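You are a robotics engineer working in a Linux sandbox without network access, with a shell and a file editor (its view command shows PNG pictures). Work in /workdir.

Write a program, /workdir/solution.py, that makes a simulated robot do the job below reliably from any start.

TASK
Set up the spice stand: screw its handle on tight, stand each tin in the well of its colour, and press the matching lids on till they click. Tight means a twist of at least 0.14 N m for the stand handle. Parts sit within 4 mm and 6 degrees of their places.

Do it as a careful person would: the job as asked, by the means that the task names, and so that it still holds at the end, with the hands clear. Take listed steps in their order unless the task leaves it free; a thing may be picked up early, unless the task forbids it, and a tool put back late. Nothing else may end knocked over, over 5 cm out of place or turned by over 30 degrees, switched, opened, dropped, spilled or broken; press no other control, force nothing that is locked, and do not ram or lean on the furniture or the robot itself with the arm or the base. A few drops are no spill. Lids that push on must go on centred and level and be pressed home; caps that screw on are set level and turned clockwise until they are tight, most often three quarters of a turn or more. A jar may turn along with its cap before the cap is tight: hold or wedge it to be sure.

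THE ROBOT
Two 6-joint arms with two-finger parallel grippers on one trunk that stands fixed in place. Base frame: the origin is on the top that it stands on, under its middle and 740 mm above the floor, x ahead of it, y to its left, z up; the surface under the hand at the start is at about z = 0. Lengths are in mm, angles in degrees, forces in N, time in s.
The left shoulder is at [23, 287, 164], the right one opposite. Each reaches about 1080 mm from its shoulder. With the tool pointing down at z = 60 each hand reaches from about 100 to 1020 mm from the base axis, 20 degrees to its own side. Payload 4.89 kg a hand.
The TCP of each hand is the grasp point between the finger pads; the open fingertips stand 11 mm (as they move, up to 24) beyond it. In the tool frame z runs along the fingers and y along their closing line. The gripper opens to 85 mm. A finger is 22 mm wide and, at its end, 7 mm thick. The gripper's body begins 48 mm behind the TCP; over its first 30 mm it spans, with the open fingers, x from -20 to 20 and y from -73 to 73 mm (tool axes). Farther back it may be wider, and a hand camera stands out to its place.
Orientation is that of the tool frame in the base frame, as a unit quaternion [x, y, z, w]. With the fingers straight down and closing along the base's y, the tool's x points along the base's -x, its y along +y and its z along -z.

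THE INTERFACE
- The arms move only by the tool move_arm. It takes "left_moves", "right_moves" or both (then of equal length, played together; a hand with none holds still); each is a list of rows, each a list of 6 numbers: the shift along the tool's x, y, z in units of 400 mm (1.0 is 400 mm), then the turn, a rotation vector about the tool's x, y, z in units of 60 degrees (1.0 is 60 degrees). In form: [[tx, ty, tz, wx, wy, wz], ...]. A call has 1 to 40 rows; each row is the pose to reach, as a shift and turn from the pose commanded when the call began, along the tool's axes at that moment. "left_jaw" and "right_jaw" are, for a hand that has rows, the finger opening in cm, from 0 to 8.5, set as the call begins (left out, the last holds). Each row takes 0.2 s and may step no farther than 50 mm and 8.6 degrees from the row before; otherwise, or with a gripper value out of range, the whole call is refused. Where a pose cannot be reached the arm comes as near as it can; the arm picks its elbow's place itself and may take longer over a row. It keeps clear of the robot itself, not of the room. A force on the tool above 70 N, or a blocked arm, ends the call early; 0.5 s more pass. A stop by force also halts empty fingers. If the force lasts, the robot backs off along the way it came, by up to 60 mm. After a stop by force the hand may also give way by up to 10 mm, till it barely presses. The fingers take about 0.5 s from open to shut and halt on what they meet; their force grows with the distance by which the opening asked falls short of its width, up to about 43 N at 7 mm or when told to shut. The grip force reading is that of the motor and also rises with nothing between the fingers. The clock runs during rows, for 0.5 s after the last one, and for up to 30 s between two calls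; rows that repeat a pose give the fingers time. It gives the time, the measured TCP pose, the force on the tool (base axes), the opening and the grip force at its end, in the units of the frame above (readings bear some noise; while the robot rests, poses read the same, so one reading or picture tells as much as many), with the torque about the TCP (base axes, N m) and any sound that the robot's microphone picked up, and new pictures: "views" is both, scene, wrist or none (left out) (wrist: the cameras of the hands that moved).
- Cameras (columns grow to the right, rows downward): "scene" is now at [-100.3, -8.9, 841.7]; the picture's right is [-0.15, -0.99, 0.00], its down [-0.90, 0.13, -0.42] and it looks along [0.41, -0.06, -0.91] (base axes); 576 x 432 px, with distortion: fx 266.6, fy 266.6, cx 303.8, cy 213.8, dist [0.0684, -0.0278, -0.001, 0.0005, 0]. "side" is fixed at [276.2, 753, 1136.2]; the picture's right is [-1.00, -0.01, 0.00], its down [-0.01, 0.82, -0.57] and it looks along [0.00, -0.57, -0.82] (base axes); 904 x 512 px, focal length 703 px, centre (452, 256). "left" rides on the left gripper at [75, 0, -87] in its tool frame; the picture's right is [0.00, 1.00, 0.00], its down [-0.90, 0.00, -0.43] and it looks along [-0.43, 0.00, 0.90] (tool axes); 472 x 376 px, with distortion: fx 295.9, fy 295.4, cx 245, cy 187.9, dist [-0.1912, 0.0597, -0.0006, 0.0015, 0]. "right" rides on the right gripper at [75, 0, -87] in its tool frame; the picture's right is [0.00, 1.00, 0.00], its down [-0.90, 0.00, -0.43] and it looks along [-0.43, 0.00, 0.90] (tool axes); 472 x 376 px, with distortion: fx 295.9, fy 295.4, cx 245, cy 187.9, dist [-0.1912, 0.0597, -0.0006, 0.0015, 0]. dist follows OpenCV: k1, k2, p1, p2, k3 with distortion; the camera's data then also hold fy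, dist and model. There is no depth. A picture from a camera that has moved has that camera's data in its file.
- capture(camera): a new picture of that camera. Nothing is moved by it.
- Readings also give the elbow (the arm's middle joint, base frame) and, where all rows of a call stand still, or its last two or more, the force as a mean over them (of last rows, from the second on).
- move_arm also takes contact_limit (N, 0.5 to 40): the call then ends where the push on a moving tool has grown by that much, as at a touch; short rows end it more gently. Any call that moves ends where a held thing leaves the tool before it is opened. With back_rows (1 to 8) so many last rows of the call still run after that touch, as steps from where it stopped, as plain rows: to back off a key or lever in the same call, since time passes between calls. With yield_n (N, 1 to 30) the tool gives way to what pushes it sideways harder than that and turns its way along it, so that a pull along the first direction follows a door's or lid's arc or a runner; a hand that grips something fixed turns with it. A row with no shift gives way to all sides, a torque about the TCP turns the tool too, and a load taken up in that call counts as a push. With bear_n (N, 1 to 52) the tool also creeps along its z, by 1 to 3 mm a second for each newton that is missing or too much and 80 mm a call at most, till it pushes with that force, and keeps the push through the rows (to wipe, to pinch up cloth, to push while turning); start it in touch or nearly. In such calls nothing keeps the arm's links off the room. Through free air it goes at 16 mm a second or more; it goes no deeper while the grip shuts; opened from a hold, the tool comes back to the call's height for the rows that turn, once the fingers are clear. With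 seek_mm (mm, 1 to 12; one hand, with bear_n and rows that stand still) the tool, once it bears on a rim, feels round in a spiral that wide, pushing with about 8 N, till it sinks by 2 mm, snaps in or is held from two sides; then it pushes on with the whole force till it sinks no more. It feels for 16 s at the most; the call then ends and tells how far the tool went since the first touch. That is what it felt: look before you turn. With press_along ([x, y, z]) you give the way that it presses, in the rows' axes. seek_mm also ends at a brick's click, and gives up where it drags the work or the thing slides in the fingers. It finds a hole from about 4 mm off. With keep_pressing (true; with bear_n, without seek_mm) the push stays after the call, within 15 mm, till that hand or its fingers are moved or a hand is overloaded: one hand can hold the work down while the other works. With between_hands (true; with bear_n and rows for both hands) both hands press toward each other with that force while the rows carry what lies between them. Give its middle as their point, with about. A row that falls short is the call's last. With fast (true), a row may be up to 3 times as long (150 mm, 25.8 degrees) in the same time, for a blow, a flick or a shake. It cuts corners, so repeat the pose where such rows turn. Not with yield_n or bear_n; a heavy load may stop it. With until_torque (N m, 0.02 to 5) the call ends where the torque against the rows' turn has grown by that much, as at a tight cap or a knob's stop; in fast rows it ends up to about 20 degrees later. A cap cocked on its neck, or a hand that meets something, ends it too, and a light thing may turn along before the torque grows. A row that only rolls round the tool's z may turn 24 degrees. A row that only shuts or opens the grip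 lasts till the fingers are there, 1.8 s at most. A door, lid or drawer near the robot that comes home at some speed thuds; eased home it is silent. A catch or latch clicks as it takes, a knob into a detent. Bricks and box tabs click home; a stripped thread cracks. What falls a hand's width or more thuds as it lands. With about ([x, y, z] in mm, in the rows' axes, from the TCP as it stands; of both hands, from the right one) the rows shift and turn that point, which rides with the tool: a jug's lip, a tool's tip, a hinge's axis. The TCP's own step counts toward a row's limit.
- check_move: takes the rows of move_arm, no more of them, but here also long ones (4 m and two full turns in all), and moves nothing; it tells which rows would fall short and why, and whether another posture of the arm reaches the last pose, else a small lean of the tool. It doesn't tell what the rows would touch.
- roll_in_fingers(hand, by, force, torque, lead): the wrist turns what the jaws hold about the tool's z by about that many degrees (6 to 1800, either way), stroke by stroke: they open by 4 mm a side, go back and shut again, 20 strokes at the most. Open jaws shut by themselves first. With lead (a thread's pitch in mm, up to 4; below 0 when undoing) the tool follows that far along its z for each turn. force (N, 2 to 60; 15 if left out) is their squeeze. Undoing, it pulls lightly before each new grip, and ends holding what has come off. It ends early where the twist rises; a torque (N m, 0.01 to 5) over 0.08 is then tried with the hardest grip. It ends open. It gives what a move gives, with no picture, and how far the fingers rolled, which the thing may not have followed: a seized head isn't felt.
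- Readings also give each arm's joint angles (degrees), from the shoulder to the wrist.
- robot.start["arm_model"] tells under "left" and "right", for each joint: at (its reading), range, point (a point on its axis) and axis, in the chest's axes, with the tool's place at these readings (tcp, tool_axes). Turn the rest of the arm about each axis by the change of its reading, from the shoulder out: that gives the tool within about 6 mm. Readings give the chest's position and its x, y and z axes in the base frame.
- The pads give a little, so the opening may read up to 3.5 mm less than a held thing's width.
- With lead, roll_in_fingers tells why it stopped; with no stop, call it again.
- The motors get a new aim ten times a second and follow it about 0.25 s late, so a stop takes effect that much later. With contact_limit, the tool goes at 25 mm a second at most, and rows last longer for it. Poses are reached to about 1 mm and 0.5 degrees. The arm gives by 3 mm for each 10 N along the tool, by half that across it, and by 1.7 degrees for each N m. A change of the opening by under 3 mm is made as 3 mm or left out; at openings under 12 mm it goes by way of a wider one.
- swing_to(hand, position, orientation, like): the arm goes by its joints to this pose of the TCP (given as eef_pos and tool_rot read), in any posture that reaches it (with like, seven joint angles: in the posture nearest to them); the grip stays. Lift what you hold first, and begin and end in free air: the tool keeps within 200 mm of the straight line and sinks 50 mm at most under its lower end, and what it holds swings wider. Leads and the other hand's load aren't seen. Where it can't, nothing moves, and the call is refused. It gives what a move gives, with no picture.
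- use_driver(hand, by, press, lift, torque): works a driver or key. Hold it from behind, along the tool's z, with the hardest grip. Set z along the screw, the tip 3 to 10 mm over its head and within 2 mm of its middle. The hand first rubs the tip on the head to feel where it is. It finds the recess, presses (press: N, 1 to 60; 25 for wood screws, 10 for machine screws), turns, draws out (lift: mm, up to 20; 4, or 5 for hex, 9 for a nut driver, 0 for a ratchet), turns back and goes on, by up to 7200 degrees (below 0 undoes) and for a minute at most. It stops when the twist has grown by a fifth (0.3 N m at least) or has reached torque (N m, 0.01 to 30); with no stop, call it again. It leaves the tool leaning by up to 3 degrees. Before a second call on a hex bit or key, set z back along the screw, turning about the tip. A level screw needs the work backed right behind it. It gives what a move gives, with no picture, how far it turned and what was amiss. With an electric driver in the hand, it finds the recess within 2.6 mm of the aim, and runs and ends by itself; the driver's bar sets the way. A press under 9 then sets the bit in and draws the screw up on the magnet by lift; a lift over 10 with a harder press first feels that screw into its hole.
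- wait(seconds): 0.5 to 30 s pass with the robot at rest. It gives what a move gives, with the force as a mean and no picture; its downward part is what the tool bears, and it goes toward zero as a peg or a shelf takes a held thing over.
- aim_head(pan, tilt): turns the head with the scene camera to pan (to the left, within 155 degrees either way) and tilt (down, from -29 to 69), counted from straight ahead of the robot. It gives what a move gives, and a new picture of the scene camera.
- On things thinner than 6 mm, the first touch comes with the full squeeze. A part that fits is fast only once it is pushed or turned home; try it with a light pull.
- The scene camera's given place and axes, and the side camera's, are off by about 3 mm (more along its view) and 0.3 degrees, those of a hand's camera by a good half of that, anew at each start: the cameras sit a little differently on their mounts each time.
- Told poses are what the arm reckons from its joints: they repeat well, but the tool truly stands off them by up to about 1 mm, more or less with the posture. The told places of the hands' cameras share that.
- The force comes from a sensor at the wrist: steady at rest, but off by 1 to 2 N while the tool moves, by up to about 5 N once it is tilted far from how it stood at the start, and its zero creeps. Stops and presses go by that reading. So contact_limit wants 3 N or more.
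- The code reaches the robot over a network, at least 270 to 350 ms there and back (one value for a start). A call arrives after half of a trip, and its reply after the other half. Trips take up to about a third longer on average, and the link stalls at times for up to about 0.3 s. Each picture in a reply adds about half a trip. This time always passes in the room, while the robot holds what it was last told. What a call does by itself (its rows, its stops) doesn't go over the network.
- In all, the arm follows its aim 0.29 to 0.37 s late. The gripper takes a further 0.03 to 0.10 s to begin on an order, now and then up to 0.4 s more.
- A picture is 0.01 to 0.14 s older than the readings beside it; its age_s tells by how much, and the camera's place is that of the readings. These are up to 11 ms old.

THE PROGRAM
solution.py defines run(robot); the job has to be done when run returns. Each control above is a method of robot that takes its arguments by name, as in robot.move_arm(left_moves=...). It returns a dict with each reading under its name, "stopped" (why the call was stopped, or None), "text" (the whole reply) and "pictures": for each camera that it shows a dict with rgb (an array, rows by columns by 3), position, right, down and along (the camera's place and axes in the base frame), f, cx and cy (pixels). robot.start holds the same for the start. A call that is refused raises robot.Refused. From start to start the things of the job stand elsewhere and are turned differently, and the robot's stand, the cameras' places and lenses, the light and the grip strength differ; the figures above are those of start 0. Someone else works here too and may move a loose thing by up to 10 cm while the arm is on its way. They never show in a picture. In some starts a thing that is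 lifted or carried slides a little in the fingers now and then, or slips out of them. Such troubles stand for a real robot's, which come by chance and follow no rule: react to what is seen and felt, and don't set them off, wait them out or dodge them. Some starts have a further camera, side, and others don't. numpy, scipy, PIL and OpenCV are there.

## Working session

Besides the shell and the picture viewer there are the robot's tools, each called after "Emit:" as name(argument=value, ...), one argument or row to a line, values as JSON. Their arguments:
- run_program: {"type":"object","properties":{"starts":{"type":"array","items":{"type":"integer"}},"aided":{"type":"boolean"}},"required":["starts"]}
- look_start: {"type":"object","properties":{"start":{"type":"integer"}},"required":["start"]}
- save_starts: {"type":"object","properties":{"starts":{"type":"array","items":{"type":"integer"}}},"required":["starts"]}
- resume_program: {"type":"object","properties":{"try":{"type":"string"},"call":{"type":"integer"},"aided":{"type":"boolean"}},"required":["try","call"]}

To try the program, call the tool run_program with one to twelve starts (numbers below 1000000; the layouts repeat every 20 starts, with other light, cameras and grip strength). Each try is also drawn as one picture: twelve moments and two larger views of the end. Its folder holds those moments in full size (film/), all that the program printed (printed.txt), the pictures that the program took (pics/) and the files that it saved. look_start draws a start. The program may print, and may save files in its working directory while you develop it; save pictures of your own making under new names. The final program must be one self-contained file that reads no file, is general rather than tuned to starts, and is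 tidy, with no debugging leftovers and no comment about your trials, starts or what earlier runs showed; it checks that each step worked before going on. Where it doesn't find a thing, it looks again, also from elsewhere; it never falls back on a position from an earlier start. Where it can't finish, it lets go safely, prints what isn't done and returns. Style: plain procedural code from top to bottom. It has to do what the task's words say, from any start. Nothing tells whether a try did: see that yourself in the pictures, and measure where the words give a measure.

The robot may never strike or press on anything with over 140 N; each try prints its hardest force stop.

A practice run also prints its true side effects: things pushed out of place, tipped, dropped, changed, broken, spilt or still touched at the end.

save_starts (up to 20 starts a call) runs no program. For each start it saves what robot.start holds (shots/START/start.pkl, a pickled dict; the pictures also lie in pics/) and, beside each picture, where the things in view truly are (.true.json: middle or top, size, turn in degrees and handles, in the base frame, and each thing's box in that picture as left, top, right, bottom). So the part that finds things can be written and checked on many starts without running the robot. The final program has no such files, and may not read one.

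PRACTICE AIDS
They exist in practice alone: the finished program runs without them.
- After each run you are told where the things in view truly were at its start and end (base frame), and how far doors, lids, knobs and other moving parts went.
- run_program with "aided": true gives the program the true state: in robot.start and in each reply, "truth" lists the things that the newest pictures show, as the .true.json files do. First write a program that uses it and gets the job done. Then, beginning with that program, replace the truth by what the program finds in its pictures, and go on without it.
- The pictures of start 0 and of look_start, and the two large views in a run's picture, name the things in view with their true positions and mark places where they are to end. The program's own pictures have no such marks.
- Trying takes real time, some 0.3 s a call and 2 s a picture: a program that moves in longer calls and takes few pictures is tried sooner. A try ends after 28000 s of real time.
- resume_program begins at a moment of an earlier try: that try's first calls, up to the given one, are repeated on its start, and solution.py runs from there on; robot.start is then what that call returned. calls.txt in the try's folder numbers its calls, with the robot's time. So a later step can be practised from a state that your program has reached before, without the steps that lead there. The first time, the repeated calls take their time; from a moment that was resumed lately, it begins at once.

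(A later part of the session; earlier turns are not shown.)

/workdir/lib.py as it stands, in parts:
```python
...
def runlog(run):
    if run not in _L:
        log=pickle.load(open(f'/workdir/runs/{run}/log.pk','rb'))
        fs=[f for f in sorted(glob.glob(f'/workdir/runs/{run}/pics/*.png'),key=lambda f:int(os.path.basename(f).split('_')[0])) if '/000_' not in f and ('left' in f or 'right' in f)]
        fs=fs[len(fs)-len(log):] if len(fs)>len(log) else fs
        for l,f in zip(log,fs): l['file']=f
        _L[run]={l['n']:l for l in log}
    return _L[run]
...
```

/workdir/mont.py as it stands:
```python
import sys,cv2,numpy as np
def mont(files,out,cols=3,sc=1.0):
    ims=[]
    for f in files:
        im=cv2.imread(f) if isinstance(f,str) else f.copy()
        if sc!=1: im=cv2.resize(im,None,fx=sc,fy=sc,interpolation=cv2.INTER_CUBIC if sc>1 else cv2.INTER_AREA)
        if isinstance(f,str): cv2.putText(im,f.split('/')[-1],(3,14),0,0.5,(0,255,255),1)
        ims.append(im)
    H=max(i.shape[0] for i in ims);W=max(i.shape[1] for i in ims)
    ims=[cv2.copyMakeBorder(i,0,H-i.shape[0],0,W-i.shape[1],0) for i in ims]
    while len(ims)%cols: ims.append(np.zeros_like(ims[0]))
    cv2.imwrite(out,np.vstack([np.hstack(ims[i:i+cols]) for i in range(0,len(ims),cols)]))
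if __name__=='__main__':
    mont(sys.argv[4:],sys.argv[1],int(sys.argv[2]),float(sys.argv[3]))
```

```bash
cd /workdir && cat src/50_work.py | head -420
```

```text
# ---------------------------------------------------------------- looking about

def look(job, hand):
    view = view_of(job, hand, job['robot'].capture(camera=hand)['pictures'][hand])
    view['white'] = job['white'][hand] = board_white(job, view)
    return view


def look_past_load(job, hand):
    """A view with whatever the hand holds measured afresh and blanked out."""
    view = look(job, hand)
    if not holds(job, hand):
        return view
    tool = tool_pose(job, hand)
    part = in_hand(view, moved(tool, job['load'][hand]))
    job['load'][hand] = moved(np.linalg.inv(tool), part)
    return clear_of(view, [part])


def look_down_on(job, hands, spot, height):
    """A view of a spot from above, or None if no hand can get there."""
    poses = []
    for pitch in (0, 20, 35):
        for yaw in range(-180, 180, 30):
            poses.append(camera_pose(spot + height * Z - height * np.tan(np.radians(pitch)) * heading(yaw) * 0.6, yaw, pitch))
    poses = np.array(poses)
    arrived = go_to_best(job, ranked(job, hands, [(poses, 85)], np.repeat([0.0, 1, 3], 12)), poses)
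    return arrived and look_past_load(job, arrived[0])


def overviews(job, offset):
    """Views of the whole table, from places that are shifted by the offset."""
    views = []
    for hand, side in SIDE.items():
        make_way(job, hand, 0)
        for x, y, z, pitch in OVERVIEWS:
            if travel(job, hand, camera_pose(np.add((x, y, z), offset) * (1, side, 1), 0, pitch)):
                views.append(look(job, hand))
    return views


def survey(job):
    """Find the board, the leaflet and the stand, calibrate both cameras, and find the parts. Returns whether that worked."""
    for hand in SIDE:
        start = tool_pose(job, hand)
        slide(job, hand, shift([min(410 - start[0, 3], 0), 0, 300 - start[2, 3]]) @ start)
    views = []
    for offset in OVERVIEW_OFFSETS:
        views += overviews(job, offset)
        board = find_flat({'kind': 'board', 'at': 340 * X}, views, 96, 160, np.arange(-8, 9, 2.0))
        for view in views:
            view['white'] = board_white(dict(job, board=board), view)
        stand = find_stand(job, views, board['at'] + BOARD_TOP * Z, 136)
        if min(support(board, views)[0], support(stand, views)[0]) > 0.4:
            break
    else:
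        return False
    leaflet = {'kind': 'leaflet', 'at': board['at'] + 188 * X, 'half': LEAFLET_HALF}
    job.update(board=board, stand=stand, leaflet=find_flat(leaflet, views, 16, 160, np.arange(-9, 10, 3.0)))
    for hand in ('right', 'left'):
        close = [view for view in views if view['hand'] == hand][-1:]
        make_way(job, hand, 0)
        for yaw in (-90, 0, 90):
            if travel(job, hand, shift(stand['at'] + 155 * Z) @ turn(Z, yaw) @ turn(Y, 180) @ shift(10 * X)):
                close.append(look(job, hand))
        job['stand'] = calibrate(job, hand, close)
    for view in views:
        view['pose'] = view['told'] @ job['mount'][view['hand']]
    job['board'] = fit(board, views, STANDING)
    job['clutter'] = find_cloth(job, on_the_table(job, views, []))
    name_afresh(job, views)
    return True


def look_round(job, name, spot, looks):
    """Look for a part round about a spot, once or from two places. Returns whether it was found."""
    places = [(spot, 330), (spot - np.copysign(70, spot[1]) * Y, 300)][:looks]
    views = [view for view in (look_down_on(job, hands_for(spot), *place) for place in places) if view]
    if views:
        check_stand(job, views)
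        take_stock(job, views)
    return name in job['parts'] or (bool(views) and level_gap(spot, job['stand']['at']) < STAND_RADIUS + 50 and find_on_stand(job, name, views))


def search(job, name):
    """Look for a part: where it last was, over the whole table, on the stand, then closely place by place."""
    stand = job['stand']['at'] * [1, 1, 0]
    if name in job['last'] and look_round(job, name, job['last'][name] * [1, 1, 0], 2):
        return True
    views = overviews(job, OVERVIEW_OFFSETS[1])
    if views:
        check_stand(job, views)
        name_afresh(job, views)
    spots = sorted(grid((180, 400, 560), np.arange(-560, 561, 225)) + stand * Y, key=lambda spot: level_gap(spot, job['last'].get(name, stand)))
    return name in job['parts'] or look_round(job, name, stand, 2) or any(look_round(job, name, spot, 1) for spot in spots)


def check_stand(job, views, anew=False):
    """Measure the stand again if it is in view; find it anew if asked to or if it has moved. Returns whether it was seen."""
    bare = [clear_of(view, job['parts'].values()) for view in views]
    stand = fit(dict(job['stand'], wells=wells_of(job)), bare, (3, 3, 0.01, 0.001, 0.001, 3 if 'well' in wells_of(job) else 0.001))
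    share, seen = support(stand, bare)
    if anew or (share < 0.3 and seen > 300):
        stand = find_stand(job, views, job['stand']['at'], 120)
        share, seen = support(stand, views)
    if share < (0.3 if seen > 300 else 0.5) or seen < 120:
        return False
    follow_stand(job, stand)
    return True


def examine(job, name, views):
    """Measure a loose part from close by. If the last view doesn't show it, it is forgotten. Returns whether it was there."""
    known = job['parts'].pop(name)
    mine = unhidden(job, views, known)
    last = mine[-1:]
    afresh = try_part(job, name, middle(known) * [1, 1, 0], last, softened(last, 1.8))
    if known['kind'] != 'handle' and afresh['axis'] @ known['axis'] < 0:
        afresh = reversed_part(afresh)
    guesses = [known] + [moved(shift(3.5 * way), afresh) for way in heading(np.arange(0, 360, 60))]
    part = max([afresh] + [settle(job, guess, last) for guess in guesses], key=lambda part: evidence(part, last))
    share, seen = likeness(part, last)
    if share < 0.35 or seen < 60 or not has_colour(part, last):
        return False
    if len(views) > 1 and np.linalg.norm(middle(part) - middle(known)) < 4:
        part = max((settle(job, guess, mine) for guess in (known, part)), key=lambda part: evidence(part, mine))
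    job['parts'][name] = right_way_round(part, last)
    return True


# ---------------------------------------------------------------- taking and setting down

def holds(job, hand):
    """Whether the hand still holds its part; if that has slipped out, note where."""
    if job['load'][hand] is not None and opening_of(job, hand) < job['width'] - 4:
        job['last'][job['held']] = middle(moved(tool_pose(job, hand), job['load'][hand]))
        job['load'][hand], job['held'] = None, None
    return job['load'][hand] is not None


def let_go(job, hand, spare):
    """Open the jaws on the held part and note where it stands."""
    if holds(job, hand):
        part = job['parts'][job['held']] = moved(tool_pose(job, hand), job['load'][hand])
        job['last'][job['held']] = middle(part)
        job['load'][hand], job['held'] = None, None
        set_jaw(job, hand, job['width'] + spare)


def back_off(job, hand, distance):
    slide(job, hand, tool_pose(job, hand) @ shift(-distance * Z))


def pick(job, name, grip):
    """Take a part in this grip, measuring it twice on the way down, and lift it. Returns the hand that holds it, or None."""
    hands, near = hands_for(job['parts'][name]['at']), None
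    for _ in range(4):
        poses, opening, choices = plan_grasp(job, job['parts'][name], grip, hands, near)
        arrived = go_to_best(job, choices, poses @ shift(-75 * Z), opening, poses)
        if not arrived:
            return None
        hand, near, views = arrived[0], poses[arrived[1]], []
        for height in (38, 0):
            views.append(look(job, hand))
            before = job['parts'][name]
            examine(job, name, views)
            take_stock(job, views[-1:])
            part = job['parts'].get(name)
            same = part is not None and angle(part['axis'], before['axis']) < 45
            poses, opening, choices = plan_grasp(job, part, grip, [hand], near) if same else (None, 0, [])
            if not choices or not alike(near, poses[choices[0][2]], 12, 25):
                break
            near = poses[choices[0][2]]
            if height == 0:
                return take(job, hand, name, near, opening, grip_width(kind_of(name), grip))
            way_in = [*line(tool_pose(job, hand), near @ shift(-65 * Z)), near @ shift(-height * Z)]
            if move(job, hand, way_in, opening):
                break
        if len(views) > 1:
            back_off(job, hand, 40)
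        if not same:
            return None
    return None


def take(job, hand, name, grasp, opening, width):
    """Go down round the part, shut the jaws and lift it. Returns the hand if it holds the part."""
    slide(job, hand, grasp @ shift(-34 * Z), opening=opening)
    slide(job, hand, grasp, 5, contact_limit=5)
    if alike(tool_pose(job, hand), grasp, 3.5, 4):
        set_jaw(job, hand, 0)
        if abs(opening_of(job, hand) - width) < 3.5:
            load = moved(np.linalg.inv(tool_pose(job, hand)), job['parts'].pop(name))
            axis = unit(load['axis'] * [1, 0, 1])
            load.update(at=middle(load) * [1, 0, 1] - axis * HEIGHT[load['kind']] / 2, axis=axis)
            load.pop('sunk', None)
            job['load'][hand], job['held'], job['width'] = load, name, opening_of(job, hand)
            slide(job, hand, shift(30 * Z) @ tool_pose(job, hand))
            if not holds(job, hand):
                return None
            look_past_load(job, hand)
            return hand
        set_jaw(job, hand, opening)
    back_off(job, hand, 60)
    return None


def carried_to(job, hand, at):
    """The pose, nearest to the present one, in which the held part stands upright at this place."""
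    tool = tool_pose(job, hand)
    part = moved(tool, job['load'][hand])
    return shift(at) @ turn(unit(np.cross(part['axis'], Z)), angle(part['axis'], Z)) @ shift(-part['at']) @ tool


def set_down(job, hand):
    """Set the held part down on a free spot: upright if the hand can do that, else lying."""
    for lying in (False, True, False):
        poses, choices = plan_set_down(job, hand, lying) if holds(job, hand) else (None, [])
        arrived = go_to_best(job, choices, shift(25 * Z) @ poses, onward=poses) if choices else None
        if arrived and holds(job, hand):
            goal = poses[arrived[1]]
            spot = moved(goal, job['load'][hand])['at']
            look_past_load(job, hand)
            if not lying:
                goal = carried_to(job, hand, spot)
                slide(job, hand, shift(20 * Z) @ goal)
            if not slide(job, hand, shift(6 * Z) @ goal, 5, contact_limit=4):
                slide(job, hand, shift(-6 * Z) @ goal, 1, contact_limit=3)
            break
    else:
        if holds(job, hand):
            slide(job, hand, shift(-tool_pose(job, hand)[2, 3] * Z) @ tool_pose(job, hand), 3, contact_limit=4)
    if holds(job, hand):
        name = job['held']
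        let_go(job, hand, 14)
        job['parts'][name] = levelled(job, job['parts'][name])
        back_off(job, hand, 60)


def draw_clear(job, name):
    """Draw a part that the fingers can't get round toward free room, with the shut fingertips on top of it."""
    part, ways = job['parts'][name], heading(np.arange(0, 360, 30))
    spots = middle(part) * [1, 1, 0] + 30 * ways
    spots[:, 2] = ground(job, spots)
    way = ways[np.argmax(room_at(job, spots, name) - 60 * (spots[:, 2] > ground(job, middle(part)) + 1))]
    top = middle(part) * [1, 1, 0] + rim_points(part)[:, 2].max() * Z - 7 * way
    leans = np.array([(yaw, roll, pitch) for yaw in (0, 180) for roll in (0, -20, 20, -35, 35) for pitch in (0, -12, 12)], float)
    poses = (shift(top) @ turn(Z, np.degrees(np.arctan2(way[1], way[0])) + leans[:, 0]) @ turn(X, leans[:, 1])
             @ turn(Y, 180 + leans[:, 2]) @ shift(-fingertip(0) * Z))
    stages = [(shift(offset) @ poses, 0) for offset in (0 * Z, 34 * way, 34 * way + 40 * Z, 40 * Z)]
    arrived = go_to_best(job, ranked(job, hands_for(top), stages, np.abs(leans[:, 1:]) @ (0.1, 0.5), [name]), stages[-1][0], 0, stages[1][0])
    if not arrived:
        return
    hand, pose = arrived[0], poses[arrived[1]]
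    if examine(job, name, [look(job, hand)]) and level_gap(middle(job['parts'][name]), middle(part)) < 8:
        pose = shift((middle(job['parts'][name]) - middle(part)) * [1, 1, 0]) @ pose
        slide(job, hand, shift(6 * Z) @ pose)
        if slide(job, hand, shift(-12 * Z) @ pose, 1, contact_limit=3):
            slide(job, hand, shift(34 * way) @ tool_pose(job, hand), 3, bear_n=3)
        slide(job, hand, shift(70 * Z) @ tool_pose(job, hand))
        set_jaw(job, hand, 85)
        job['parts'][name] = moved(shift(22 * way), part)
        examine(job, name, [look(job, hand)])


def make_room(job, name):
    """Free a part that no grip fits: let the fingers nearer to the soft napkin, move a neighbour away, or draw the part clear."""
    part = job['parts'][name]
    squashed = [r - np.array([0, 0, 8, 0, 0, 0, 0, 12, 0]) for r in job['clutter'] if r[7] > 12]
    if job['clutter'] and grip_for(dict(job, clutter=squashed), name):
        job['clutter'] = squashed
        return
    gaps = {other: level_gap(middle(part), middle(job['parts'][other])) for other in job['parts'].keys() - job['placed'] - {name}}
    for other in sorted(gaps, key=gaps.get):
        without = dict(job, parts={key: value for key, value in job['parts'].items() if key != other})
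        grip = gaps[other] < 120 and grip_for(without, name) and grip_for(job, other)
        if grip:
            hand = pick(job, other, grip)
            if hand:
                set_down(job, hand)
            return
    draw_clear(job, name)


def fetch(job, name):
    """Get the part into a hand, held from its top; find it and stand it up first if need be. Returns the hand, or None."""
    failures = []
    for _ in range(14):
        if name not in job['parts']:
            failures = []
            if not search(job, name):
                return None
        job['last'][name] = middle(job['parts'][name])
        grip = grip_for(job, name, [grip for grip in failures if failures.count(grip) > 1]) if len(failures) < 5 else None
        if grip is None:
            make_room(job, name)
            failures = []
            continue
        hand = pick(job, name, grip)
        if hand and grip[0] == 0:
            return hand
        failures = [] if hand else failures + [grip]
        if hand:
            set_down(job, hand)
    return None


# ---------------------------------------------------------------- putting together

def tin_for(name):
    return name.replace('lid', 'tin')


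def seat_of(job, name):
    """Where the part's foot comes to rest: on the well's floor, round its tin, or on the start of the stud's thread."""
    if name == 'handle':
        return job['stand']['at'] + (STUD_HEIGHT - ENTRY['handle']) * Z
    colour, kind = name.split()
    return well(job['stand'], colour) if kind == 'tin' else top_of(job['parts'][tin_for(name)]) - ENTRY['lid'] * Z


def measure_seat(job, name, views):
    """Measure the stand, and for a lid its tin. Returns whether the seat was seen."""
    stand_seen = check_stand(job, views)
    if kind_of(name) != 'lid':
        return stand_seen
    tin = job['parts'][tin_for(name)]
    mine = unhidden(job, views, tin)
    tin = fit(tin, mine, SEATED)
    share, seen = support(tin, mine)
    if share < 0.35 or seen < 50:
        return False
    job['parts'][tin_for(name)] = tin
    return True


def bring_over(job, hand, name):
    """Carry the part to above its seat and look at both. Returns that view, or None."""
    entry = ENTRY[kind_of(name)]
    for _ in range(4):
        seat, load = seat_of(job, name), job['load'][hand]
        poses = placings(load, seat)
        stages = [(shift(rise * Z) @ poses, job['width'] + 12) for rise in (0, 25, entry + 55)]
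        turned = [(poses @ turn(Z, degrees), job['width'] + 12) for degrees in (-45, 45) if name == 'handle']
        choices = ranked(job, [hand], stages + turned, np.zeros(len(poses)), ['stand', tin_for(name)])
        arrived = go_to_best(job, choices, stages[-1][0], onward=poses)
        if not holds(job, hand) or not arrived:
            return None
        view = look_past_load(job, hand)
        if not measure_seat(job, name, [view]):
            wide = look_down_on(job, [hand], job['stand']['at'], 330)
            if not holds(job, hand) or not wide or not check_stand(job, [wide], anew=True):
                return None
        elif np.linalg.norm(seat_of(job, name) - seat) < 5 and angle(load['axis'], job['load'][hand]['axis']) < 5:
            return view
    return None


def short_of_seat(job, hand, name):
    return (moved(tool_pose(job, hand), job['load'][hand])['at'] - seat_of(job, name))[2]


def feel_round(job, hand):
    """Bear lightly on the rim and go round in a small spiral, so that the held part slips in."""
    steps = np.arange(32)
    radii = np.clip(np.minimum((steps - 4) * 0.22, (31 - steps) * 0.7), 0, 2.6)
    move(job, hand, tool_pose(job, hand) @ shift(heading(steps * 50) * radii[:, None]), bear_n=3)


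def insert(job, hand, name):
    """Line the part up and lower it gently onto its seat. Returns whether it got there."""
    entry = ENTRY[kind_of(name)]
    for _ in range(4):
        above = bring_over(job, hand, name)
        if not above:
            return False
        slide(job, hand, carried_to(job, hand, seat_of(job, name) + (entry + 10) * Z))
        if not holds(job, hand):
            return False
        seat = seat_of(job, name)
        if not measure_seat(job, name, [above, look_past_load(job, hand)]) or level_gap(seat, seat_of(job, name)) > 5:
            continue
        goal = carried_to(job, hand, seat_of(job, name))
        slide(job, hand, shift((entry + 2.5) * Z) @ goal)
        if kind_of(name) != 'lid' and holds(job, hand):
            slide(job, hand, shift(-4 * Z) @ goal, 1, contact_limit=3)
        if holds(job, hand) and short_of_seat(job, hand, name) > 4:
            feel_round(job, hand)
        if holds(job, hand) and kind_of(name) != 'tin':
            look_past_load(job, hand)
        if not holds(job, hand):
            return False
        if -3 < short_of_seat(job, hand, name) < 5:
            return True
        slide(job, hand, shift(20 * Z) @ tool_pose(job, hand))
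        if not holds(job, hand):
            return False
    return False


def twist_on(job, hand):
    """The torque, in N m, with which the hand turns its load clockwise."""
    return job['now'][hand + '_moment'][2]


def screw_tight(job, hand):
    """Grip the handle in line with the stud, turn it home and tighten it. Returns whether the twist got high enough."""
    poses = grasps(job['parts']['handle'], grips_for(job['parts']['handle'])[0])
    slide(job, hand, poses[np.linalg.norm(difference(tool_pose(job, hand), poses)[1], axis=1).argmin()], 5)
    for _ in range(8):
        if command(job, 'roll_in_fingers', hand=hand, by=240, force=20, torque=0.2, lead=PITCH):
            break
    set_jaw(job, hand, 0)
    twists = []
    while len(twists) < 2 or (len(twists) < 14 and np.mean(twists[-2:]) < 2 * TIGHT):
        move(job, hand, [tool_pose(job, hand) @ turn(Z, 3)] * 3)
        twists.append(twist_on(job, hand))
    set_jaw(job, hand, job['width'] + 14)
    return len(twists) < 14 or np.median(twists[-7:]) > TIGHT
```

```bash
cd /workdir && sed -n 420,510p src/50_work.py; cat src/90_debug.py; cat show.sh odd.sh lib.py ed.py build.sh
```

```text
def press_home(job, hand, lid):
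    """Press a lid that sits level on its tin down with the shut fingers. Returns whether it clicked."""
    above = shift(top_of(lid) + (fingertip(0) + 4) * Z)
    above[:3, :3] = tool_pose(job, hand)[:3, :3]
    for force in (32, 40):
        slide(job, hand, above, opening=0)
        slide(job, hand, shift(-26 * Z) @ above, 1, contact_limit=force)
        clicked = 'snap' in job['heard'] or 'click' in job['heard']
        if clicked:
            break
    slide(job, hand, shift(45 * Z) @ above)
    return clicked


def in_place(job, name, views):
    """Measure a part that was put on the stand. Returns whether it is seen to sit where it belongs."""
    part = job['parts'][name]
    mine = unhidden(dict(job, parts={key: other for key, other in job['parts'].items() if key != tin_for(name)}), views, part)
    level = fit(part, mine, SEATED)
    rivals = [0.33, support(fit(part, mine, LOOSE), mine)[0] - 0.18]
    if part['kind'] == 'lid':
        rivals.append(support(fit(job['parts'][tin_for(name)], mine, SEATED), mine)[0])
    if support(level, mine)[0] < max(rivals) or np.linalg.norm(level['at'] - part['at']) > 4:
        return False
    job['parts'][name] = level
    return True


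def put_on(job, hand, name):
    """Fit the held part to the stand. Returns whether it is seen to be in place, and tight or clicked home."""
    job['heard'] = ''
    if not insert(job, hand, name):
        set_down(job, hand)
        return False
    seat, kind = seat_of(job, name), kind_of(name)
    if kind == 'lid':
        slide(job, hand, shift(2.5 * Z) @ tool_pose(job, hand))
    let_go(job, hand, 14 if kind == 'handle' else 11)
    part = job['parts'][name] = {'kind': kind, 'name': name, 'at': seat + BEAD * Z * (kind == 'lid'), 'axis': Z}
    tight = kind == 'handle' and screw_tight(job, hand)
    if tight:
        part['at'] = seat - THREAD * Z
    if kind == 'tin':
        part['sunk'] = ENTRY['tin']
    job['placed'].add(name)
    for rise in (70, 50):
        slide(job, hand, shift(rise * Z) @ tool_pose(job, hand))
        views = [look(job, hand)]
        check_stand(job, views)
        if in_place(job, name, views):
            return press_home(job, hand, job['parts'][name]) if kind == 'lid' else kind == 'tin' or tight
    if not tight:
        job['placed'].remove(name)
    return False


def next_part(job, done, tries):
    """The first part in the task's order that can still be fitted, or None."""
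    return next((name for name in NAMES if name not in job['placed'] and tries.count(name) < 4
                 and (kind_of(name) != 'lid' or tin_for(name) in done)), None)


def assemble(job):
    """Fit the parts in the task's order, giving each a few tries. Returns the names of those that are done."""
    done, tries = [], []
    while name := next_part(job, done, tries):
        hand = fetch(job, name)
        tries += [name] * (1 if hand else 2)
        if hand and put_on(job, hand, name):
            done.append(name)
    return done


def run(robot):
    job = {'robot': robot, 'now': robot.start, 'heard': '', 'parts': {}, 'last': {}, 'placed': set(), 'clutter': [],
           'held': None, 'width': 0.0, 'load': dict.fromkeys(SIDE), 'stand': None,
           'board': {'kind': 'board', 'at': np.array([310.0, 0, 0]), 'axis': Z, 'yaw': 0.0},
           'leaflet': {'at': np.array([470.0, 0, 0]), 'yaw': 0.0, 'half': 400},
           'mount': {hand: np.eye(4) for hand in SIDE}, 'white': {hand: np.full(3, 190.0) for hand in SIDE}}
    done = assemble(job) if survey(job) else []
    for hand in SIDE:
        park(job, hand)
    print('Not done: ' + ', '.join(name for name in NAMES if name not in done) if len(done) < len(NAMES) else 'All done.')


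# ======== development only
import pickle, time, functools
np.set_printoptions(suppress=True)
_run = run
_log = []
_real = {}
_depth = [0]
def _short(n): return n.replace(' spice tin',' tin').replace(' tin lid',' lid').replace('stand handle','handle').replace('spice stand','stand')
class _Spy:
    def __init__(s, r): s.r = r; s.n = 0; s.t = 0; s.truth = {}; s.Refused = r.Refused; s.start = r.start; s.last = r.start
    def __getattr__(s, k):
        f = getattr(s.r, k)
        def g(**kw):
            s.n += 1
            t2 = time.time()
            try: out = f(**kw); _real.setdefault(k, []).append(time.time() - t2)
            except s.Refused as e: _say('REFUSED', k, e); raise
            s.t = out.get('t', s.t)
            if 't' in out: s.last = out
            for t in out.get('truth', []): s.truth[_short(t['name'])] = t
            if k != 'check_move':
                odd = [l for l in out['text'].split('\n') if not l.startswith(('left_', 'right_', 't:', 'chest', 'head p', 'left joints', 'right joints', 'stops so', 'taken', 'truth', 'strokes')) and l.strip()]
                odd = [l.replace('the force on the tool changed by as much as was asked', 'TOUCH').split('; the commanded')[0] for l in odd]
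                h = kw.get('hand') or ('left' if 'left_moves' in kw else 'right')
                if odd and k != 'capture' and not (len(odd) == 1 and ('TOUCH' in odd[0] or 'rolled: 240' in odd[0])): _say('   !', k, odd, out.get(h + '_eef_pos'), 'F', out.get(h + '_wrist_force'), 'Mz', out.get(h + '_moment', [0] * 3)[2], 'w', out.get(h + '_gripper_width'))
            elif 'would fall short' in out['text']: _say('   ! check', out['text'].split('(row')[-1][:70])
            return out
        return g
_spy = None
def _say(*a):
    with open('log.txt', 'a') as f: print(f'[{_spy.n} {_spy.t:.0f}s]', *a, file=f)
def _p(part):
    return f"{middle(part).round(1).tolist()} tilt {angle(part['axis'], Z):.0f}"
def _tr(name):
    t = _spy.truth.get(name); return f"true {t['centre']} {t['tilt']}" if t else ''
def _wrap(fname, after=None):
    f = globals()[fname]
    def g(*a, **k):
        _depth[0] += 1
        try: out = f(*a, **k)
        finally: _depth[0] -= 1
        if after: after(out, *a, **k)
        return out
    globals()[fname] = g
_seen = [None]
def _once(o): new = _seen[0] != o; _seen[0] = o; return new
def _snap(job): return pickle.loads(pickle.dumps({k: v for k, v in job.items() if k not in ('robot', 'now')} | {'now': {k: v for k, v in job['now'].items() if k.startswith(('left', 'right'))}}))
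_view_of = view_of
def view_of(job, hand, picture):
    v = _view_of(job, hand, picture); v['n'] = _spy.n
    _log.append({'n': _spy.n, 'hand': hand, 'job': _snap(job), 'truth': dict(_spy.truth)}); return v
def _state(job, tag):
    pickle.dump({'n': _spy.n, 'job': _snap(job)}, open(f'state_{_spy.n}.pk', 'wb')); pickle.dump(_log, open('log.pk', 'wb'))
_wrap('survey', lambda o, job: (_say('survey', o, {h: np.r_[difference(np.eye(4), m)].round(1).tolist() for h, m in job['mount'].items()}, 'stand', job['stand']['at'].round(1), round(job['stand']['yaw']), 'missing', [n for n in NAMES if n not in job['parts']]), _state(job, 's')))
_wrap('search', lambda o, job, name: _say('SEARCH', name, o, _p(job['parts'][name]) if o else '', _tr(name)))
_wrap('examine', lambda o, job, name, views: _say('examine', name, o, (_p(job['parts'][name]), round(float(likeness(job['parts'][name], unhidden(job, views, job['parts'][name]))[0]), 2)) if o else 'GONE', _tr(name)))
_wrap('pick', lambda o, job, name, grip: _say('pick', name, grip[0], o or 'FAILED', job['width'], grip[1] if grip[0] else ''))
_wrap('draw_clear', lambda o, job, name: _say('DRAW CLEAR', name, _p(job['parts'][name]) if name in job['parts'] else 'GONE', _tr(name)))
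_wrap('in_hand', lambda o, view, part: (np.linalg.norm(middle(o) - middle(part)) > 1.5 or angle(o['axis'], part['axis']) > 1.5 or support(o, [view])[0] < 0.45) and _say('in hand', (view['tool'][:3, :3].T @ (middle(o) - middle(part))).round(1), f"swivel {angle(o['axis'], part['axis']):.1f}", round(float(support(o, [view])[0]), 2), _p(o)))
_wrap('set_down', lambda o, job, hand: _say('set down', tool_pose(job, hand)[:3, 3].round()))
_wrap('measure_seat', lambda o, job, name, views: o or _say('SEAT NOT SEEN'))
_wrap('make_room', lambda o, job, name: _say('MAKE ROOM', name))
_wrap('find_on_stand', lambda o, job, name, views: _say('ON STAND', name, o, _p(job['parts'][name]) if o else '', _tr(name)))
_wrap('press_home', lambda o, *a: o or _say('NO CLICK'))
_wrap('feel_round', lambda o, *a: _say('felt round'))
_wrap('short_of_seat', lambda o, job, hand, name: o < 13 and _once(o) and _say('short' if o < 4.5 else 'CAUGHT', round(o, 1), 'off', (tool_pose(job, hand)[:3, :3].T @ (moved(tool_pose(job, hand), job['load'][hand])['at'] - seat_of(job, name)))[:2].round(1), 'F', job['now'][hand + '_wrist_force']))
_wrap('twist_on', lambda o, job, hand: _say('twist', o))
_wrap('in_place', lambda o, job, name, views: _say('in place', name, o, _p(job['parts'][name]), round(float(support(job['parts'][name], unhidden(job, views, job['parts'][name]))[0]), 2), _tr(name)))
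_wrap('put_on', lambda o, job, hand, name: (_say('== put_on', name, o or 'FAILED'), _state(job, name)))
_wrap('route', lambda o, job, hand, goal, *a: o is None and _say('NO ROUTE', hand, tool_pose(job, hand)[:3, 3].round(), goal[:3, 3].round()))
_wrap('find_stand', lambda o, job, views, *a: _say('find stand', o['at'].round(), round(o['yaw']), round(float(support(o, views)[0]), 2)))
_wrap('name_parts', lambda o, job, views, found, names: _say('NAMING', len(found), len(names), 'missing', [n for n in NAMES if n not in job['parts'] and n != job['held']]))
def run(robot):
    global _spy
    _spy = _Spy(robot); t0 = time.process_time(); t1 = time.time()
    try: (globals().get('_experiment') or _run)(_spy)
    except Exception:
        import traceback; _say('CRASH', traceback.format_exc()[-900:]); print('CRASH')
    finally:
        pickle.dump(_log, open('log.pk', 'wb')); _say('cpu', round(time.process_time() - t0), 'real', round(time.time() - t1), {k: (len(v), round(sum(v))) for k, v in _real.items()})
#!/bin/bash
# show.sh run from to : filtered log
grep -v '! check' $( [ -f runs/$1/log.txt ] && echo runs/$1/log.txt || echo runs/$1/printed.txt ) | awk -v a=${2:-0} -v b=${3:-99999} '{n=substr($1,2)+0; if (n>=a && n<=b) print}' | sed -e "s/! move_arm \['stopped in row \([0-9]*\) (\([lr]\)[a-z]* hand): TOUCH'\]/touch r\1/" -e 's/, /,/g' -e "s/[()']//g" -e 's/  */ /g' | cut -c1-170
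#!/bin/bash
# odd.sh run : only the notable lines
./show.sh $1 $2 $3 | python3 -c "
import sys,re
for l in sys.stdin:
    l=l.rstrip()
    if not l.startswith('[') : continue
    if re.search(r'examine .* True',l):
        m=re.search(r'\[([-\d.,]+)\] tilt (\d+),([\d.]+) true \[([-\d.,]+)\] (\d+)',l)
        if m:
            a=eval(m[1]);b=eval(m[4])
            if max(abs(x-y) for x,y in zip(a,b))<2.6 and abs(int(m[2])-int(m[5]))<6 and float(m[3])>.48: continue
    if re.search(r'felt round|in place .* True|== put_on .* True|heard: snap|twist|pick .* 0 (left|right)|short [0-2]\.|CAUGHT 1[23]\.|rolled',l): continue
    m=re.search(r'in hand \[(.*?)\] swivel ([\d.]+) ([\d.]+)',l)
    if m and max(abs(float(x)) for x in m[1].split())<2.2 and float(m[2])<2 and float(m[3])>.45: continue
    print(l[:135])
" | uniq
import json,glob,sys,time,os
import dev
from mont import mont
SRC=['10_head','20_arm','30_see','35_find','40_plan','50_work']
for _f in SRC:
    if os.path.exists(f'/workdir/src/{_f}.py'): exec(compile(open(f'/workdir/src/{_f}.py').read(),_f,'exec'))
def fake_job():
    now={}
    job={'now':now,'mount':{h:np.eye(4) for h in SIDE},'clutter':[],'parts':{},'stand':None,'board':None,'leaflet':None,'placed':set(),'held':None,'load':dict.fromkeys(SIDE),'last':{}}
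    for h in SIDE: set_pose(job,h,shift(SHOULDER*[1,SIDE[h],0])@turn(Z,25 if h=='left' else -15)@shift([380,-134*SIDE[h],370])@turn(Y,180),85.2)
    return job
def set_pose(job,h,P,w):
    job['now'][h+'_eef_pos']=P[:3,3]; job['now'][h+'_tool_rot']=Rotation.from_matrix(P[:3,:3]).as_quat(); job['now'][h+'_gripper_width']=w
def file_view(job,f,w=85.2):
    h='left' if 'left' in os.path.basename(f) else 'right'
    job['now'][h+'_gripper_width']=w
    v=view_of(job,h,dev.load(f)); v['file']=f; return v
def dataset(s):
    d=f'/workdir/runs/009_start{s}' if s<10 else f'/workdir/runs/010_start{s+20}'
    log=json.load(open(d+'/log.json')); fs=[f for f in sorted(glob.glob(d+'/pics/*.png')) if '000_' not in f]
    job=fake_job(); views=[]; T={}
    for l,f in zip(log,fs):
        if l['hand']=='right': set_pose(job,'left',shift(SHOULDER*[1,1,0])@turn(Z,25)@shift([380,-134,330])@turn(Y,180),85)
        v=file_view(job,f,l['w']); v['reading']=np.array(l['pose']); views.append(v)
        for t in l['truth']: T[t['name']]=t
    return job,views,T
def draw(view,things,sc=2,step=3,box=None,mask=True):
    im=view['rgb'][...,::-1].copy()
    if mask: im[view['clear']==0]=im[view['clear']==0]*.6+[70,0,0]
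    im=cv2.resize(np.clip(im,0,255).astype(np.uint8),None,fx=sc,fy=sc,interpolation=cv2.INTER_CUBIC)
    for t in things:
        P=lines_of(t,view,step)[0]
        for p in (project(view,P)+.5)*sc-.5:
            cv2.circle(im,tuple((p*16).round().astype(int)),12,(255,255,0),-1,cv2.LINE_AA,4)
    if box is not None:
        x,y,w,h=[int(b*sc) for b in box]; im=cv2.copyMakeBorder(im,400,400,400,400,0)[max(y+400,0):y+400+h,max(x+400,0):x+400+w]
    return im
def around(view,t,sc=3,size=130,**k):
    c=project(view,middle(t) if t['kind'] in HEIGHT else t['at']); return draw(view,[t],sc,box=(c[0]-size/2,c[1]-size/2,size,size),**k)
def true_stand(T):
    return {'kind':'stand','at':np.array(T['spice stand']['centre'],float)-20*Z,'axis':Z,'yaw':T['spice stand']['yaw']+180,'wells':['well']*6}
def rms(views,thing):
    m,w=[np.concatenate(a) for a in zip(*(measure(v,thing,2)[3:] for v in views))]
    return np.sqrt((w*np.minimum(m*m,1)).sum()/w.sum())
def ringmap(pairs,hs,rs,test=None):
    """mean edge strength on circles (h,r); pairs of (view,pose); test(out,eye)->bool picks the arc"""
    tot=np.zeros((len(hs),len(rs))); n=np.zeros_like(tot)
    out=heading(np.arange(0,360,4.))
    for v,pose in pairs:
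        eye=(v['pose'][:3,3]-pose[:3,3])@pose[:3,:3]
        o=out[test(out,eye)] if test else out
        if not len(o): continue
        P=hs[:,None,None,None]*Z+rs[None,:,None,None]*o
        A=unit(np.cross(np.cross(Z,o),P-eye))
        px=project(v,apply(pose,P.reshape(-1,3))).reshape(P.shape[:-1]+(2,)); nn=unit(project(v,apply(pose,(P+A).reshape(-1,3))).reshape(px.shape)-px)
        s=sample(v['slopes'],px); ov=s[...,:3]*nn[...,:1]+s[...,3:]*nn[...,1:]
        st=np.sqrt(np.maximum(2*dot(ov,ov)-dot(s,s),0)); c=sample(v['clear'],px)
        tot+=(c*st/(st+15)).sum(-1); n+=c.sum(-1)
    return tot/np.maximum(n,1)
def heat(m,hs,rs,sc,title=''):
    im=cv2.applyColorMap((255*m/m.max()).astype(np.uint8)[::-1],cv2.COLORMAP_TURBO); im=cv2.resize(im,None,fx=sc,fy=sc,interpolation=cv2.INTER_NEAREST)
    for i,h in enumerate(hs):
        if abs(h-round(h/2)*2)<1e-6: y=int((len(hs)-1-i+.5)*sc); cv2.line(im,(0,y),(im.shape[1],y),(90,90,90),1); cv2.putText(im,'%d'%round(h),(0,y),0,.4,(255,255,255))
    for i,r in enumerate(rs):
        if abs(r-round(r/2)*2)<1e-6: x=int((i+.5)*sc); cv2.line(im,(x,0),(x,im.shape[0]),(90,90,90),1); cv2.putText(im,'%d'%round(r),(x,im.shape[0]-3),0,.4,(255,255,255))
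    cv2.putText(im,title,(25,12),0,.45,(255,255,255)); return im
def calibrated(s):
    job,V,T=dataset(s)
    for h,vs in (('left',V[2:6]),('right',V[8:12])):
        job['stand']=true_stand(T); job['stand']=calibrate(job,h,vs)
    for v in V: v['pose']=v['told']@job['mount'][v['hand']]
    return job,V,T
def short(n): return n.replace(' spice tin',' tin').replace(' tin lid',' lid').replace('stand handle','handle')
def true_parts(T):
    return {short(n):{'kind':short(n).split()[-1],'c':np.array(t['centre'],float),'tilt':t['tilt'],'yaw_':t['yaw']} for n,t in T.items() if short(n).split()[-1] in HEIGHT}
def upright(p): return {'kind':p['kind'],'at':p['c']-Z*HEIGHT[p['kind']]/2,'axis':Z}
FLAT=[10,10,.01,.001,.001,.001]
def surveyed(s):
    job,V,T=calibrated(s); S=V[:3]+V[6:9]
    job['board']=b=find_flat({'kind':'board','at':340*X},S,96,160,np.arange(-6,7,2.))
    job['leaflet']=dict(find_flat({'kind':'leaflet','at':b['at']+188*X},S,16,160,np.arange(-9,10,3.)),half=210)
    job['white']={h:np.full(3,190.) for h in SIDE}
    for v in V: v['white']=board_white(job,v)
    job['clutter']=find_cloth(job,on_the_table(job,S,[]))
    return job,V,T
import pickle
_L={}
def runlog(run):
    if run not in _L:
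        log=pickle.load(open(f'/workdir/runs/{run}/log.pk','rb'))
        fs=[f for f in sorted(glob.glob(f'/workdir/runs/{run}/pics/*.png'),key=lambda f:int(os.path.basename(f).split('_')[0])) if '/000_' not in f and ('left' in f or 'right' in f)]
        fs=fs[len(fs)-len(log):] if len(fs)>len(log) else fs
        for l,f in zip(log,fs): l['file']=f
        _L[run]={l['n']:l for l in log}
    return _L[run]
def shot(run,n):
    l=runlog(run)[n]; job=pickle.loads(pickle.dumps(l['job']))
    if job['stand']: job['stand'].setdefault('wells',wells_of(job))
    v=view_of(job,l['hand'],dev.load(l['file'])); v['white']=board_white(job,v); v['n']=n
    return job,v,l['truth']
def label(im,t):
    im=np.ascontiguousarray(im); cv2.putText(im,str(t),(3,14),0,.5,(0,0,0),3); cv2.putText(im,str(t),(3,14),0,.5,(0,255,255),1); return im
def sub(f,old,new,count=1):
    p=f'/workdir/src/{f}.py'; s=open(p).read()
    assert s.count(old)>=1, (f,old[:60])
    assert count!=1 or s.count(old)==1, ('many',f,old[:60])
    open(p,'w').write(s.replace(old,new))
def setdef(f,name,new):
    import re
    p=f'/workdir/src/{f}.py'; s=open(p).read()
    m=re.search(r'^def '+name+r'\(.*?(?=^\n\n\S|\Z)',s,re.S|re.M); assert m,name
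    new=new.strip('\n')
    open(p,'w').write(s[:m.start()]+(new+'\n' if new else '')+s[m.end()+(0 if new else 2):])
#!/bin/bash
# build.sh [debug [extra.py]]
cd /workdir
python3 - "$@" <<'P'
import sys
parts=[open(f'src/{n}.py').read().strip('\n') for n in ('10_head','20_arm','30_see','35_find','40_plan','50_work')]
if len(sys.argv)>1: parts.append(open('src/90_debug.py').read().strip('\n'))
for f in sys.argv[2:]: parts.append(open(f).read())
open('solution.py','w').write('\n\n\n'.join(parts)+'\n')
P
python3 -m py_compile solution.py && wc -l solution.py
```

```bash
cd /workdir && ./show.sh 029_start78 100 135 | cut -c1-260; ls runs/029_start78 runs/029_start78/film | head -40
```

```text
[102 263s] in place handle True [313.1,-48.5,83.0] tilt 0 0.55 true [312.0,-48.0,83.0] 0
[102 263s] == put_on handle True
[108 272s] examine white tin True [114.3,246.9,23.0] tilt 90,0.65 true [113.0,247.0,23.0] 90
[110 274s] examine white tin True [114.6,246.9,23.0] tilt 90,0.64 true [113.0,247.0,23.0] 90
[114 283s] ! move_arm [stopped in row 2 right hand: the held thing left the tool] [104.5,248.2,69.0] F [-7.8,-2.4,15.1] Mz 0.05 w 0.0
[114 283s] pick white tin 60 FAILED 45.3 28
[116 285s] ! move_arm [stopped in row 4 right hand: the held thing left the tool] [222.9,205.4,98.5] F [-0.4,-1.6,0.3] Mz 0.11 w 0.0
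[128 285s] NO ROUTE left [ 56. 822. 290.] [443. 451. 290.]
runs/029_start78:
calls.txt
film
film.png
log.pk
log.txt
pics
printed.txt
solution.py
state_102.pk
state_192.pk
state_239.pk
state_297.pk
state_360.pk
state_382.pk
state_404.pk
state_426.pk
state_455.pk
state_46.pk
state_482.pk
state_530.pk
state_577.pk
state_627.pk
state_657.pk

runs/029_start78/film:
00_0s.png
01_39s.png
02_81s.png
03_120s.png
04_210s.png
05_283s.png
06_397s.png
07_494s.png
08_680s.png
09_934s.png
10_1038s.png
11_1150s.png
```

```bash
cd /workdir && sed -n 100,140p runs/029_start78/calls.txt | cut -c1-220; awk '{n=substr($1,2)+0; if (n>=102 && n<=200) print}' runs/029_start78/log.txt | cut -c1-200
```

```text
100 261.4 s move_arm
101 263.0 s move_arm
102 263.4 s capture
103 264.0 s check_move
104 268.2 s move_arm
105 268.5 s check_move
106 268.9 s check_move
107 272.2 s move_arm
108 272.5 s capture
109 274.5 s move_arm
110 274.8 s capture
111 276.6 s move_arm
112 279.2 s move_arm
113 281.4 s move_arm
114 283.2 s move_arm
115 283.7 s check_move
116 285.2 s move_arm
117 285.6 s check_move
118 285.9 s check_move
119 286.2 s check_move
120 286.6 s check_move
121 286.9 s check_move
122 287.2 s check_move
123 288.0 s check_move
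124 288.3 s check_move
125 288.6 s check_move
126 288.9 s check_move
127 289.2 s check_move
128 289.5 s check_move
129 290.0 s check_move
130 295.2 s move_arm
131 295.5 s check_move
132 300.7 s move_arm
133 301.0 s capture
134 301.6 s check_move
135 303.5 s move_arm
136 303.8 s capture
137 307.1 s check_move
138 307.4 s check_move
139 312.4 s move_arm
140 313.8 s move_arm
[102 263s] in place handle True [313.1, -48.5, 83.0] tilt 0 0.55 true [312.0, -48.0, 83.0] 0
[102 263s] == put_on handle True
[108 272s] examine white tin True ('[114.3, 246.9, 23.0] tilt 90', 0.65) true [113.0, 247.0, 23.0] 90
[110 274s] examine white tin True ('[114.6, 246.9, 23.0] tilt 90', 0.64) true [113.0, 247.0, 23.0] 90
[114 283s]    ! move_arm ['stopped in row 2 (right hand): the held thing left the tool'] [104.5, 248.2, 69.0] F [-7.8, -2.4, 15.1] Mz 0.05 w 0.0
[114 283s] pick white tin 60 FAILED 45.3 28
[116 285s]    ! move_arm ['stopped in row 4 (right hand): the held thing left the tool'] [222.9, 205.4, 98.5] F [-0.4, -1.6, 0.3] Mz 0.11 w 0.0
[117 285s]    ! check  9: the arm would meet the other arm; short by 26.0 mm and 4.0 degrees
[118 285s]    ! check  9: the arm would meet the other arm; short by 26.0 mm and 4.0 degrees
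[119 285s]    ! check  9: the arm would meet the other arm; short by 26.0 mm and 4.0 degrees
[120 285s]    ! check  9: the arm would meet the other arm; short by 26.0 mm and 4.0 degrees
[121 285s]    ! check  9: the arm would meet the other arm; short by 26.0 mm and 4.0 degrees
[122 285s]    ! check  11: the arm would meet the other arm; short by 27.0 mm and 4.0 degree
[123 285s]    ! check  9: the arm would meet the other arm; short by 29.0 mm and 5.0 degrees
[124 285s]    ! check  9: the arm would meet the other arm; short by 36.0 mm and 5.0 degrees
[125 285s]    ! check  9: the arm would meet the other arm; short by 31.0 mm and 3.0 degrees
[126 285s]    ! check  9: the arm would meet the other arm; short by 24.0 mm and 3.0 degrees
[127 285s]    ! check  11: the arm would meet the other arm; short by 5.0 mm and 1.0 degrees
[128 285s]    ! check  9: the arm would meet the other arm; short by 24.0 mm and 2.0 degrees
[128 285s] NO ROUTE left [ 56. 822. 290.] [443. 451. 290.]
[136 304s] NAMING 1 1 missing []
[136 304s] SEARCH white tin True [155.5, 243.8, 23.0] tilt 90 true [156.0, 243.0, 23.0] 90
[141 314s] examine white tin True ('[153.5, 244.2, 23.0] tilt 90', 0.47) true [156.0, 243.0, 23.0] 90
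[141 314s] pick white tin 60 FAILED 45.3 16
[148 331s] examine white tin True ('[158.6, 242.3, 23.0] tilt 90', 0.61) true [156.0, 243.0, 23.0] 90
[150 333s] examine white tin True ('[159.0, 242.4, 23.0] tilt 90', 0.62) true [156.0, 243.0, 23.0] 90
[155 341s] in hand [ 1.5  0.5 -1.3] swivel 0.3 0.66 [156.9, 242.5, 53.0] tilt 90
[155 341s] pick white tin 60 right 45.3 28
[164 356s] set down [256. 220.  70.]
[170 370s] examine white tin True ('[197.8, 200.3, 36.0] tilt 0', 0.52) true [198.0, 200.0, 36.0] 0
[172 372s] examine white tin True ('[197.8, 200.2, 36.0] tilt 0', 0.54) true [198.0, 200.0, 36.0] 0
[177 380s] pick white tin 0 left 45.6 
[181 384s] find stand [324. -48.  10.] 88 0.8
[189 396s] short 1.7 off [ 0.4 -0.1] F [0.1, 0.3, 1.4]
[192 399s] in place white tin True [325.7, 23.9, 48.0] tilt 0 0.55 true [325.0, 23.0, 48.0] 0
[192 399s] == put_on white tin True
[197 408s] examine green tin True ('[476.5, 207.5, 35.9] tilt 0', 0.75) true [476.0, 207.0, 36.0] 0
[197 408s] NAMING 1 1 missing []
[199 412s] examine green tin True ('[476.6, 207.6, 36.1] tilt 0', 0.73) true [476.0, 207.0, 36.0] 0
```

View /workdir/runs/029_start78/film/05_283s.png

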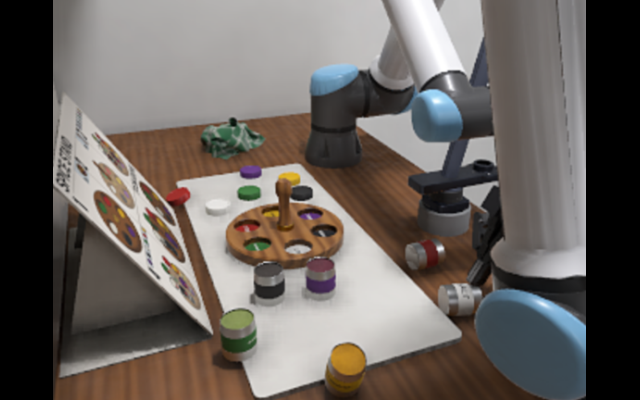

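```bash
cd /workdir && cat > /tmp/a.py <<'E'
exec(open('lib.py').read())
L=runlog('029_start78')
for n,l in L.items():
    if 95<=n<=185:
        t=l['truth']; j=l['job']
        print(n,l['hand'],t['stand']['centre'],t['stand']['yaw'],t['handle']['centre'],'R',np.round(j['now']['right_eef_pos']),'L',np.round(j['now']['left_eef_pos']), j['stand']['at'].round(1))
E
python3 /tmp/a.py; ls runs/029_start78/pics | sed -n 20,40p; grep -i -A8 'side eff\|pushed' runs/029_start78/printed.txt | head
```

```text
102 right [312.0, -48.0, 30.0] -90.0 [312.0, -48.0, 83.0] R [312. -48. 196.] L [442. 450. 292.] [314.3 -47.1  10. ]
108 right [312.0, -48.0, 30.0] -90.0 [312.0, -48.0, 83.0] R [ 67. 250.  97.] L [ 56. 822. 290.] [313.3 -48.2  10. ]
110 right [312.0, -48.0, 30.0] -90.0 [312.0, -48.0, 83.0] R [ 89. 249.  65.] L [ 56. 822. 290.] [313.3 -48.2  10. ]
133 left [323.0, -49.0, 30.0] -92.0 [323.0, -49.0, 83.0] R [ 444. -417.  291.] L [141. 248. 218.] [313.3 -48.2  10. ]
136 left [323.0, -49.0, 30.0] -92.0 [323.0, -49.0, 83.0] R [ 444. -417.  291.] L [138. 162. 188.] [313.3 -48.2  10. ]
141 left [323.0, -49.0, 30.0] -92.0 [323.0, -49.0, 83.0] R [ 444. -417.  291.] L [187. 230.  96.] [313.3 -48.2  10. ]
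148 right [323.0, -49.0, 30.0] -92.0 [323.0, -49.0, 83.0] R [109. 246.  98.] L [ 57. 823. 292.] [313.3 -48.2  10. ]
150 right [323.0, -49.0, 30.0] -92.0 [323.0, -49.0, 83.0] R [133. 242.  64.] L [ 57. 823. 292.] [313.3 -48.2  10. ]
155 right [323.0, -49.0, 30.0] -92.0 [323.0, -49.0, 83.0] R [151. 242.  61.] L [ 57. 823. 292.] [313.3 -48.2  10. ]
159 right [323.0, -49.0, 30.0] -92.0 [323.0, -49.0, 83.0] R [208. 203.  68.] L [ 57. 823. 292.] [313.3 -48.2  10. ]
170 left [323.0, -49.0, 30.0] -92.0 [323.0, -49.0, 83.0] R [ 443. -417.  289.] L [200. 200. 134.] [313.3 -48.2  10. ]
172 left [323.0, -49.0, 30.0] -92.0 [323.0, -49.0, 83.0] R [ 443. -417.  289.] L [198. 200.  97.] [313.3 -48.2  10. ]
177 left [323.0, -49.0, 30.0] -92.0 [323.0, -49.0, 83.0] R [ 443. -417.  289.] L [198. 200.  89.] [313.3 -48.2  10. ]
181 left [323.0, -49.0, 30.0] -92.0 [323.0, -49.0, 83.0] R [ 443. -418.  289.] L [313.  23. 141.] [313.3 -48.2  10. ]
185 left [323.0, -49.0, 30.0] -92.0 [323.0, -49.0, 83.0] R [ 443. -417.  289.] L [326.  23. 140.] [323.5 -48.1  10. ]
030_right.png
034_right.json
034_right.png
037_right.json
037_right.png
041_right.json
041_right.png
047_left.json
047_left.png
051_left.json
051_left.png
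055_left.json
055_left.png
063_right.json
063_right.png
065_right.json
065_right.png
072_right.json
072_right.png
077_right.json
077_right.png
```

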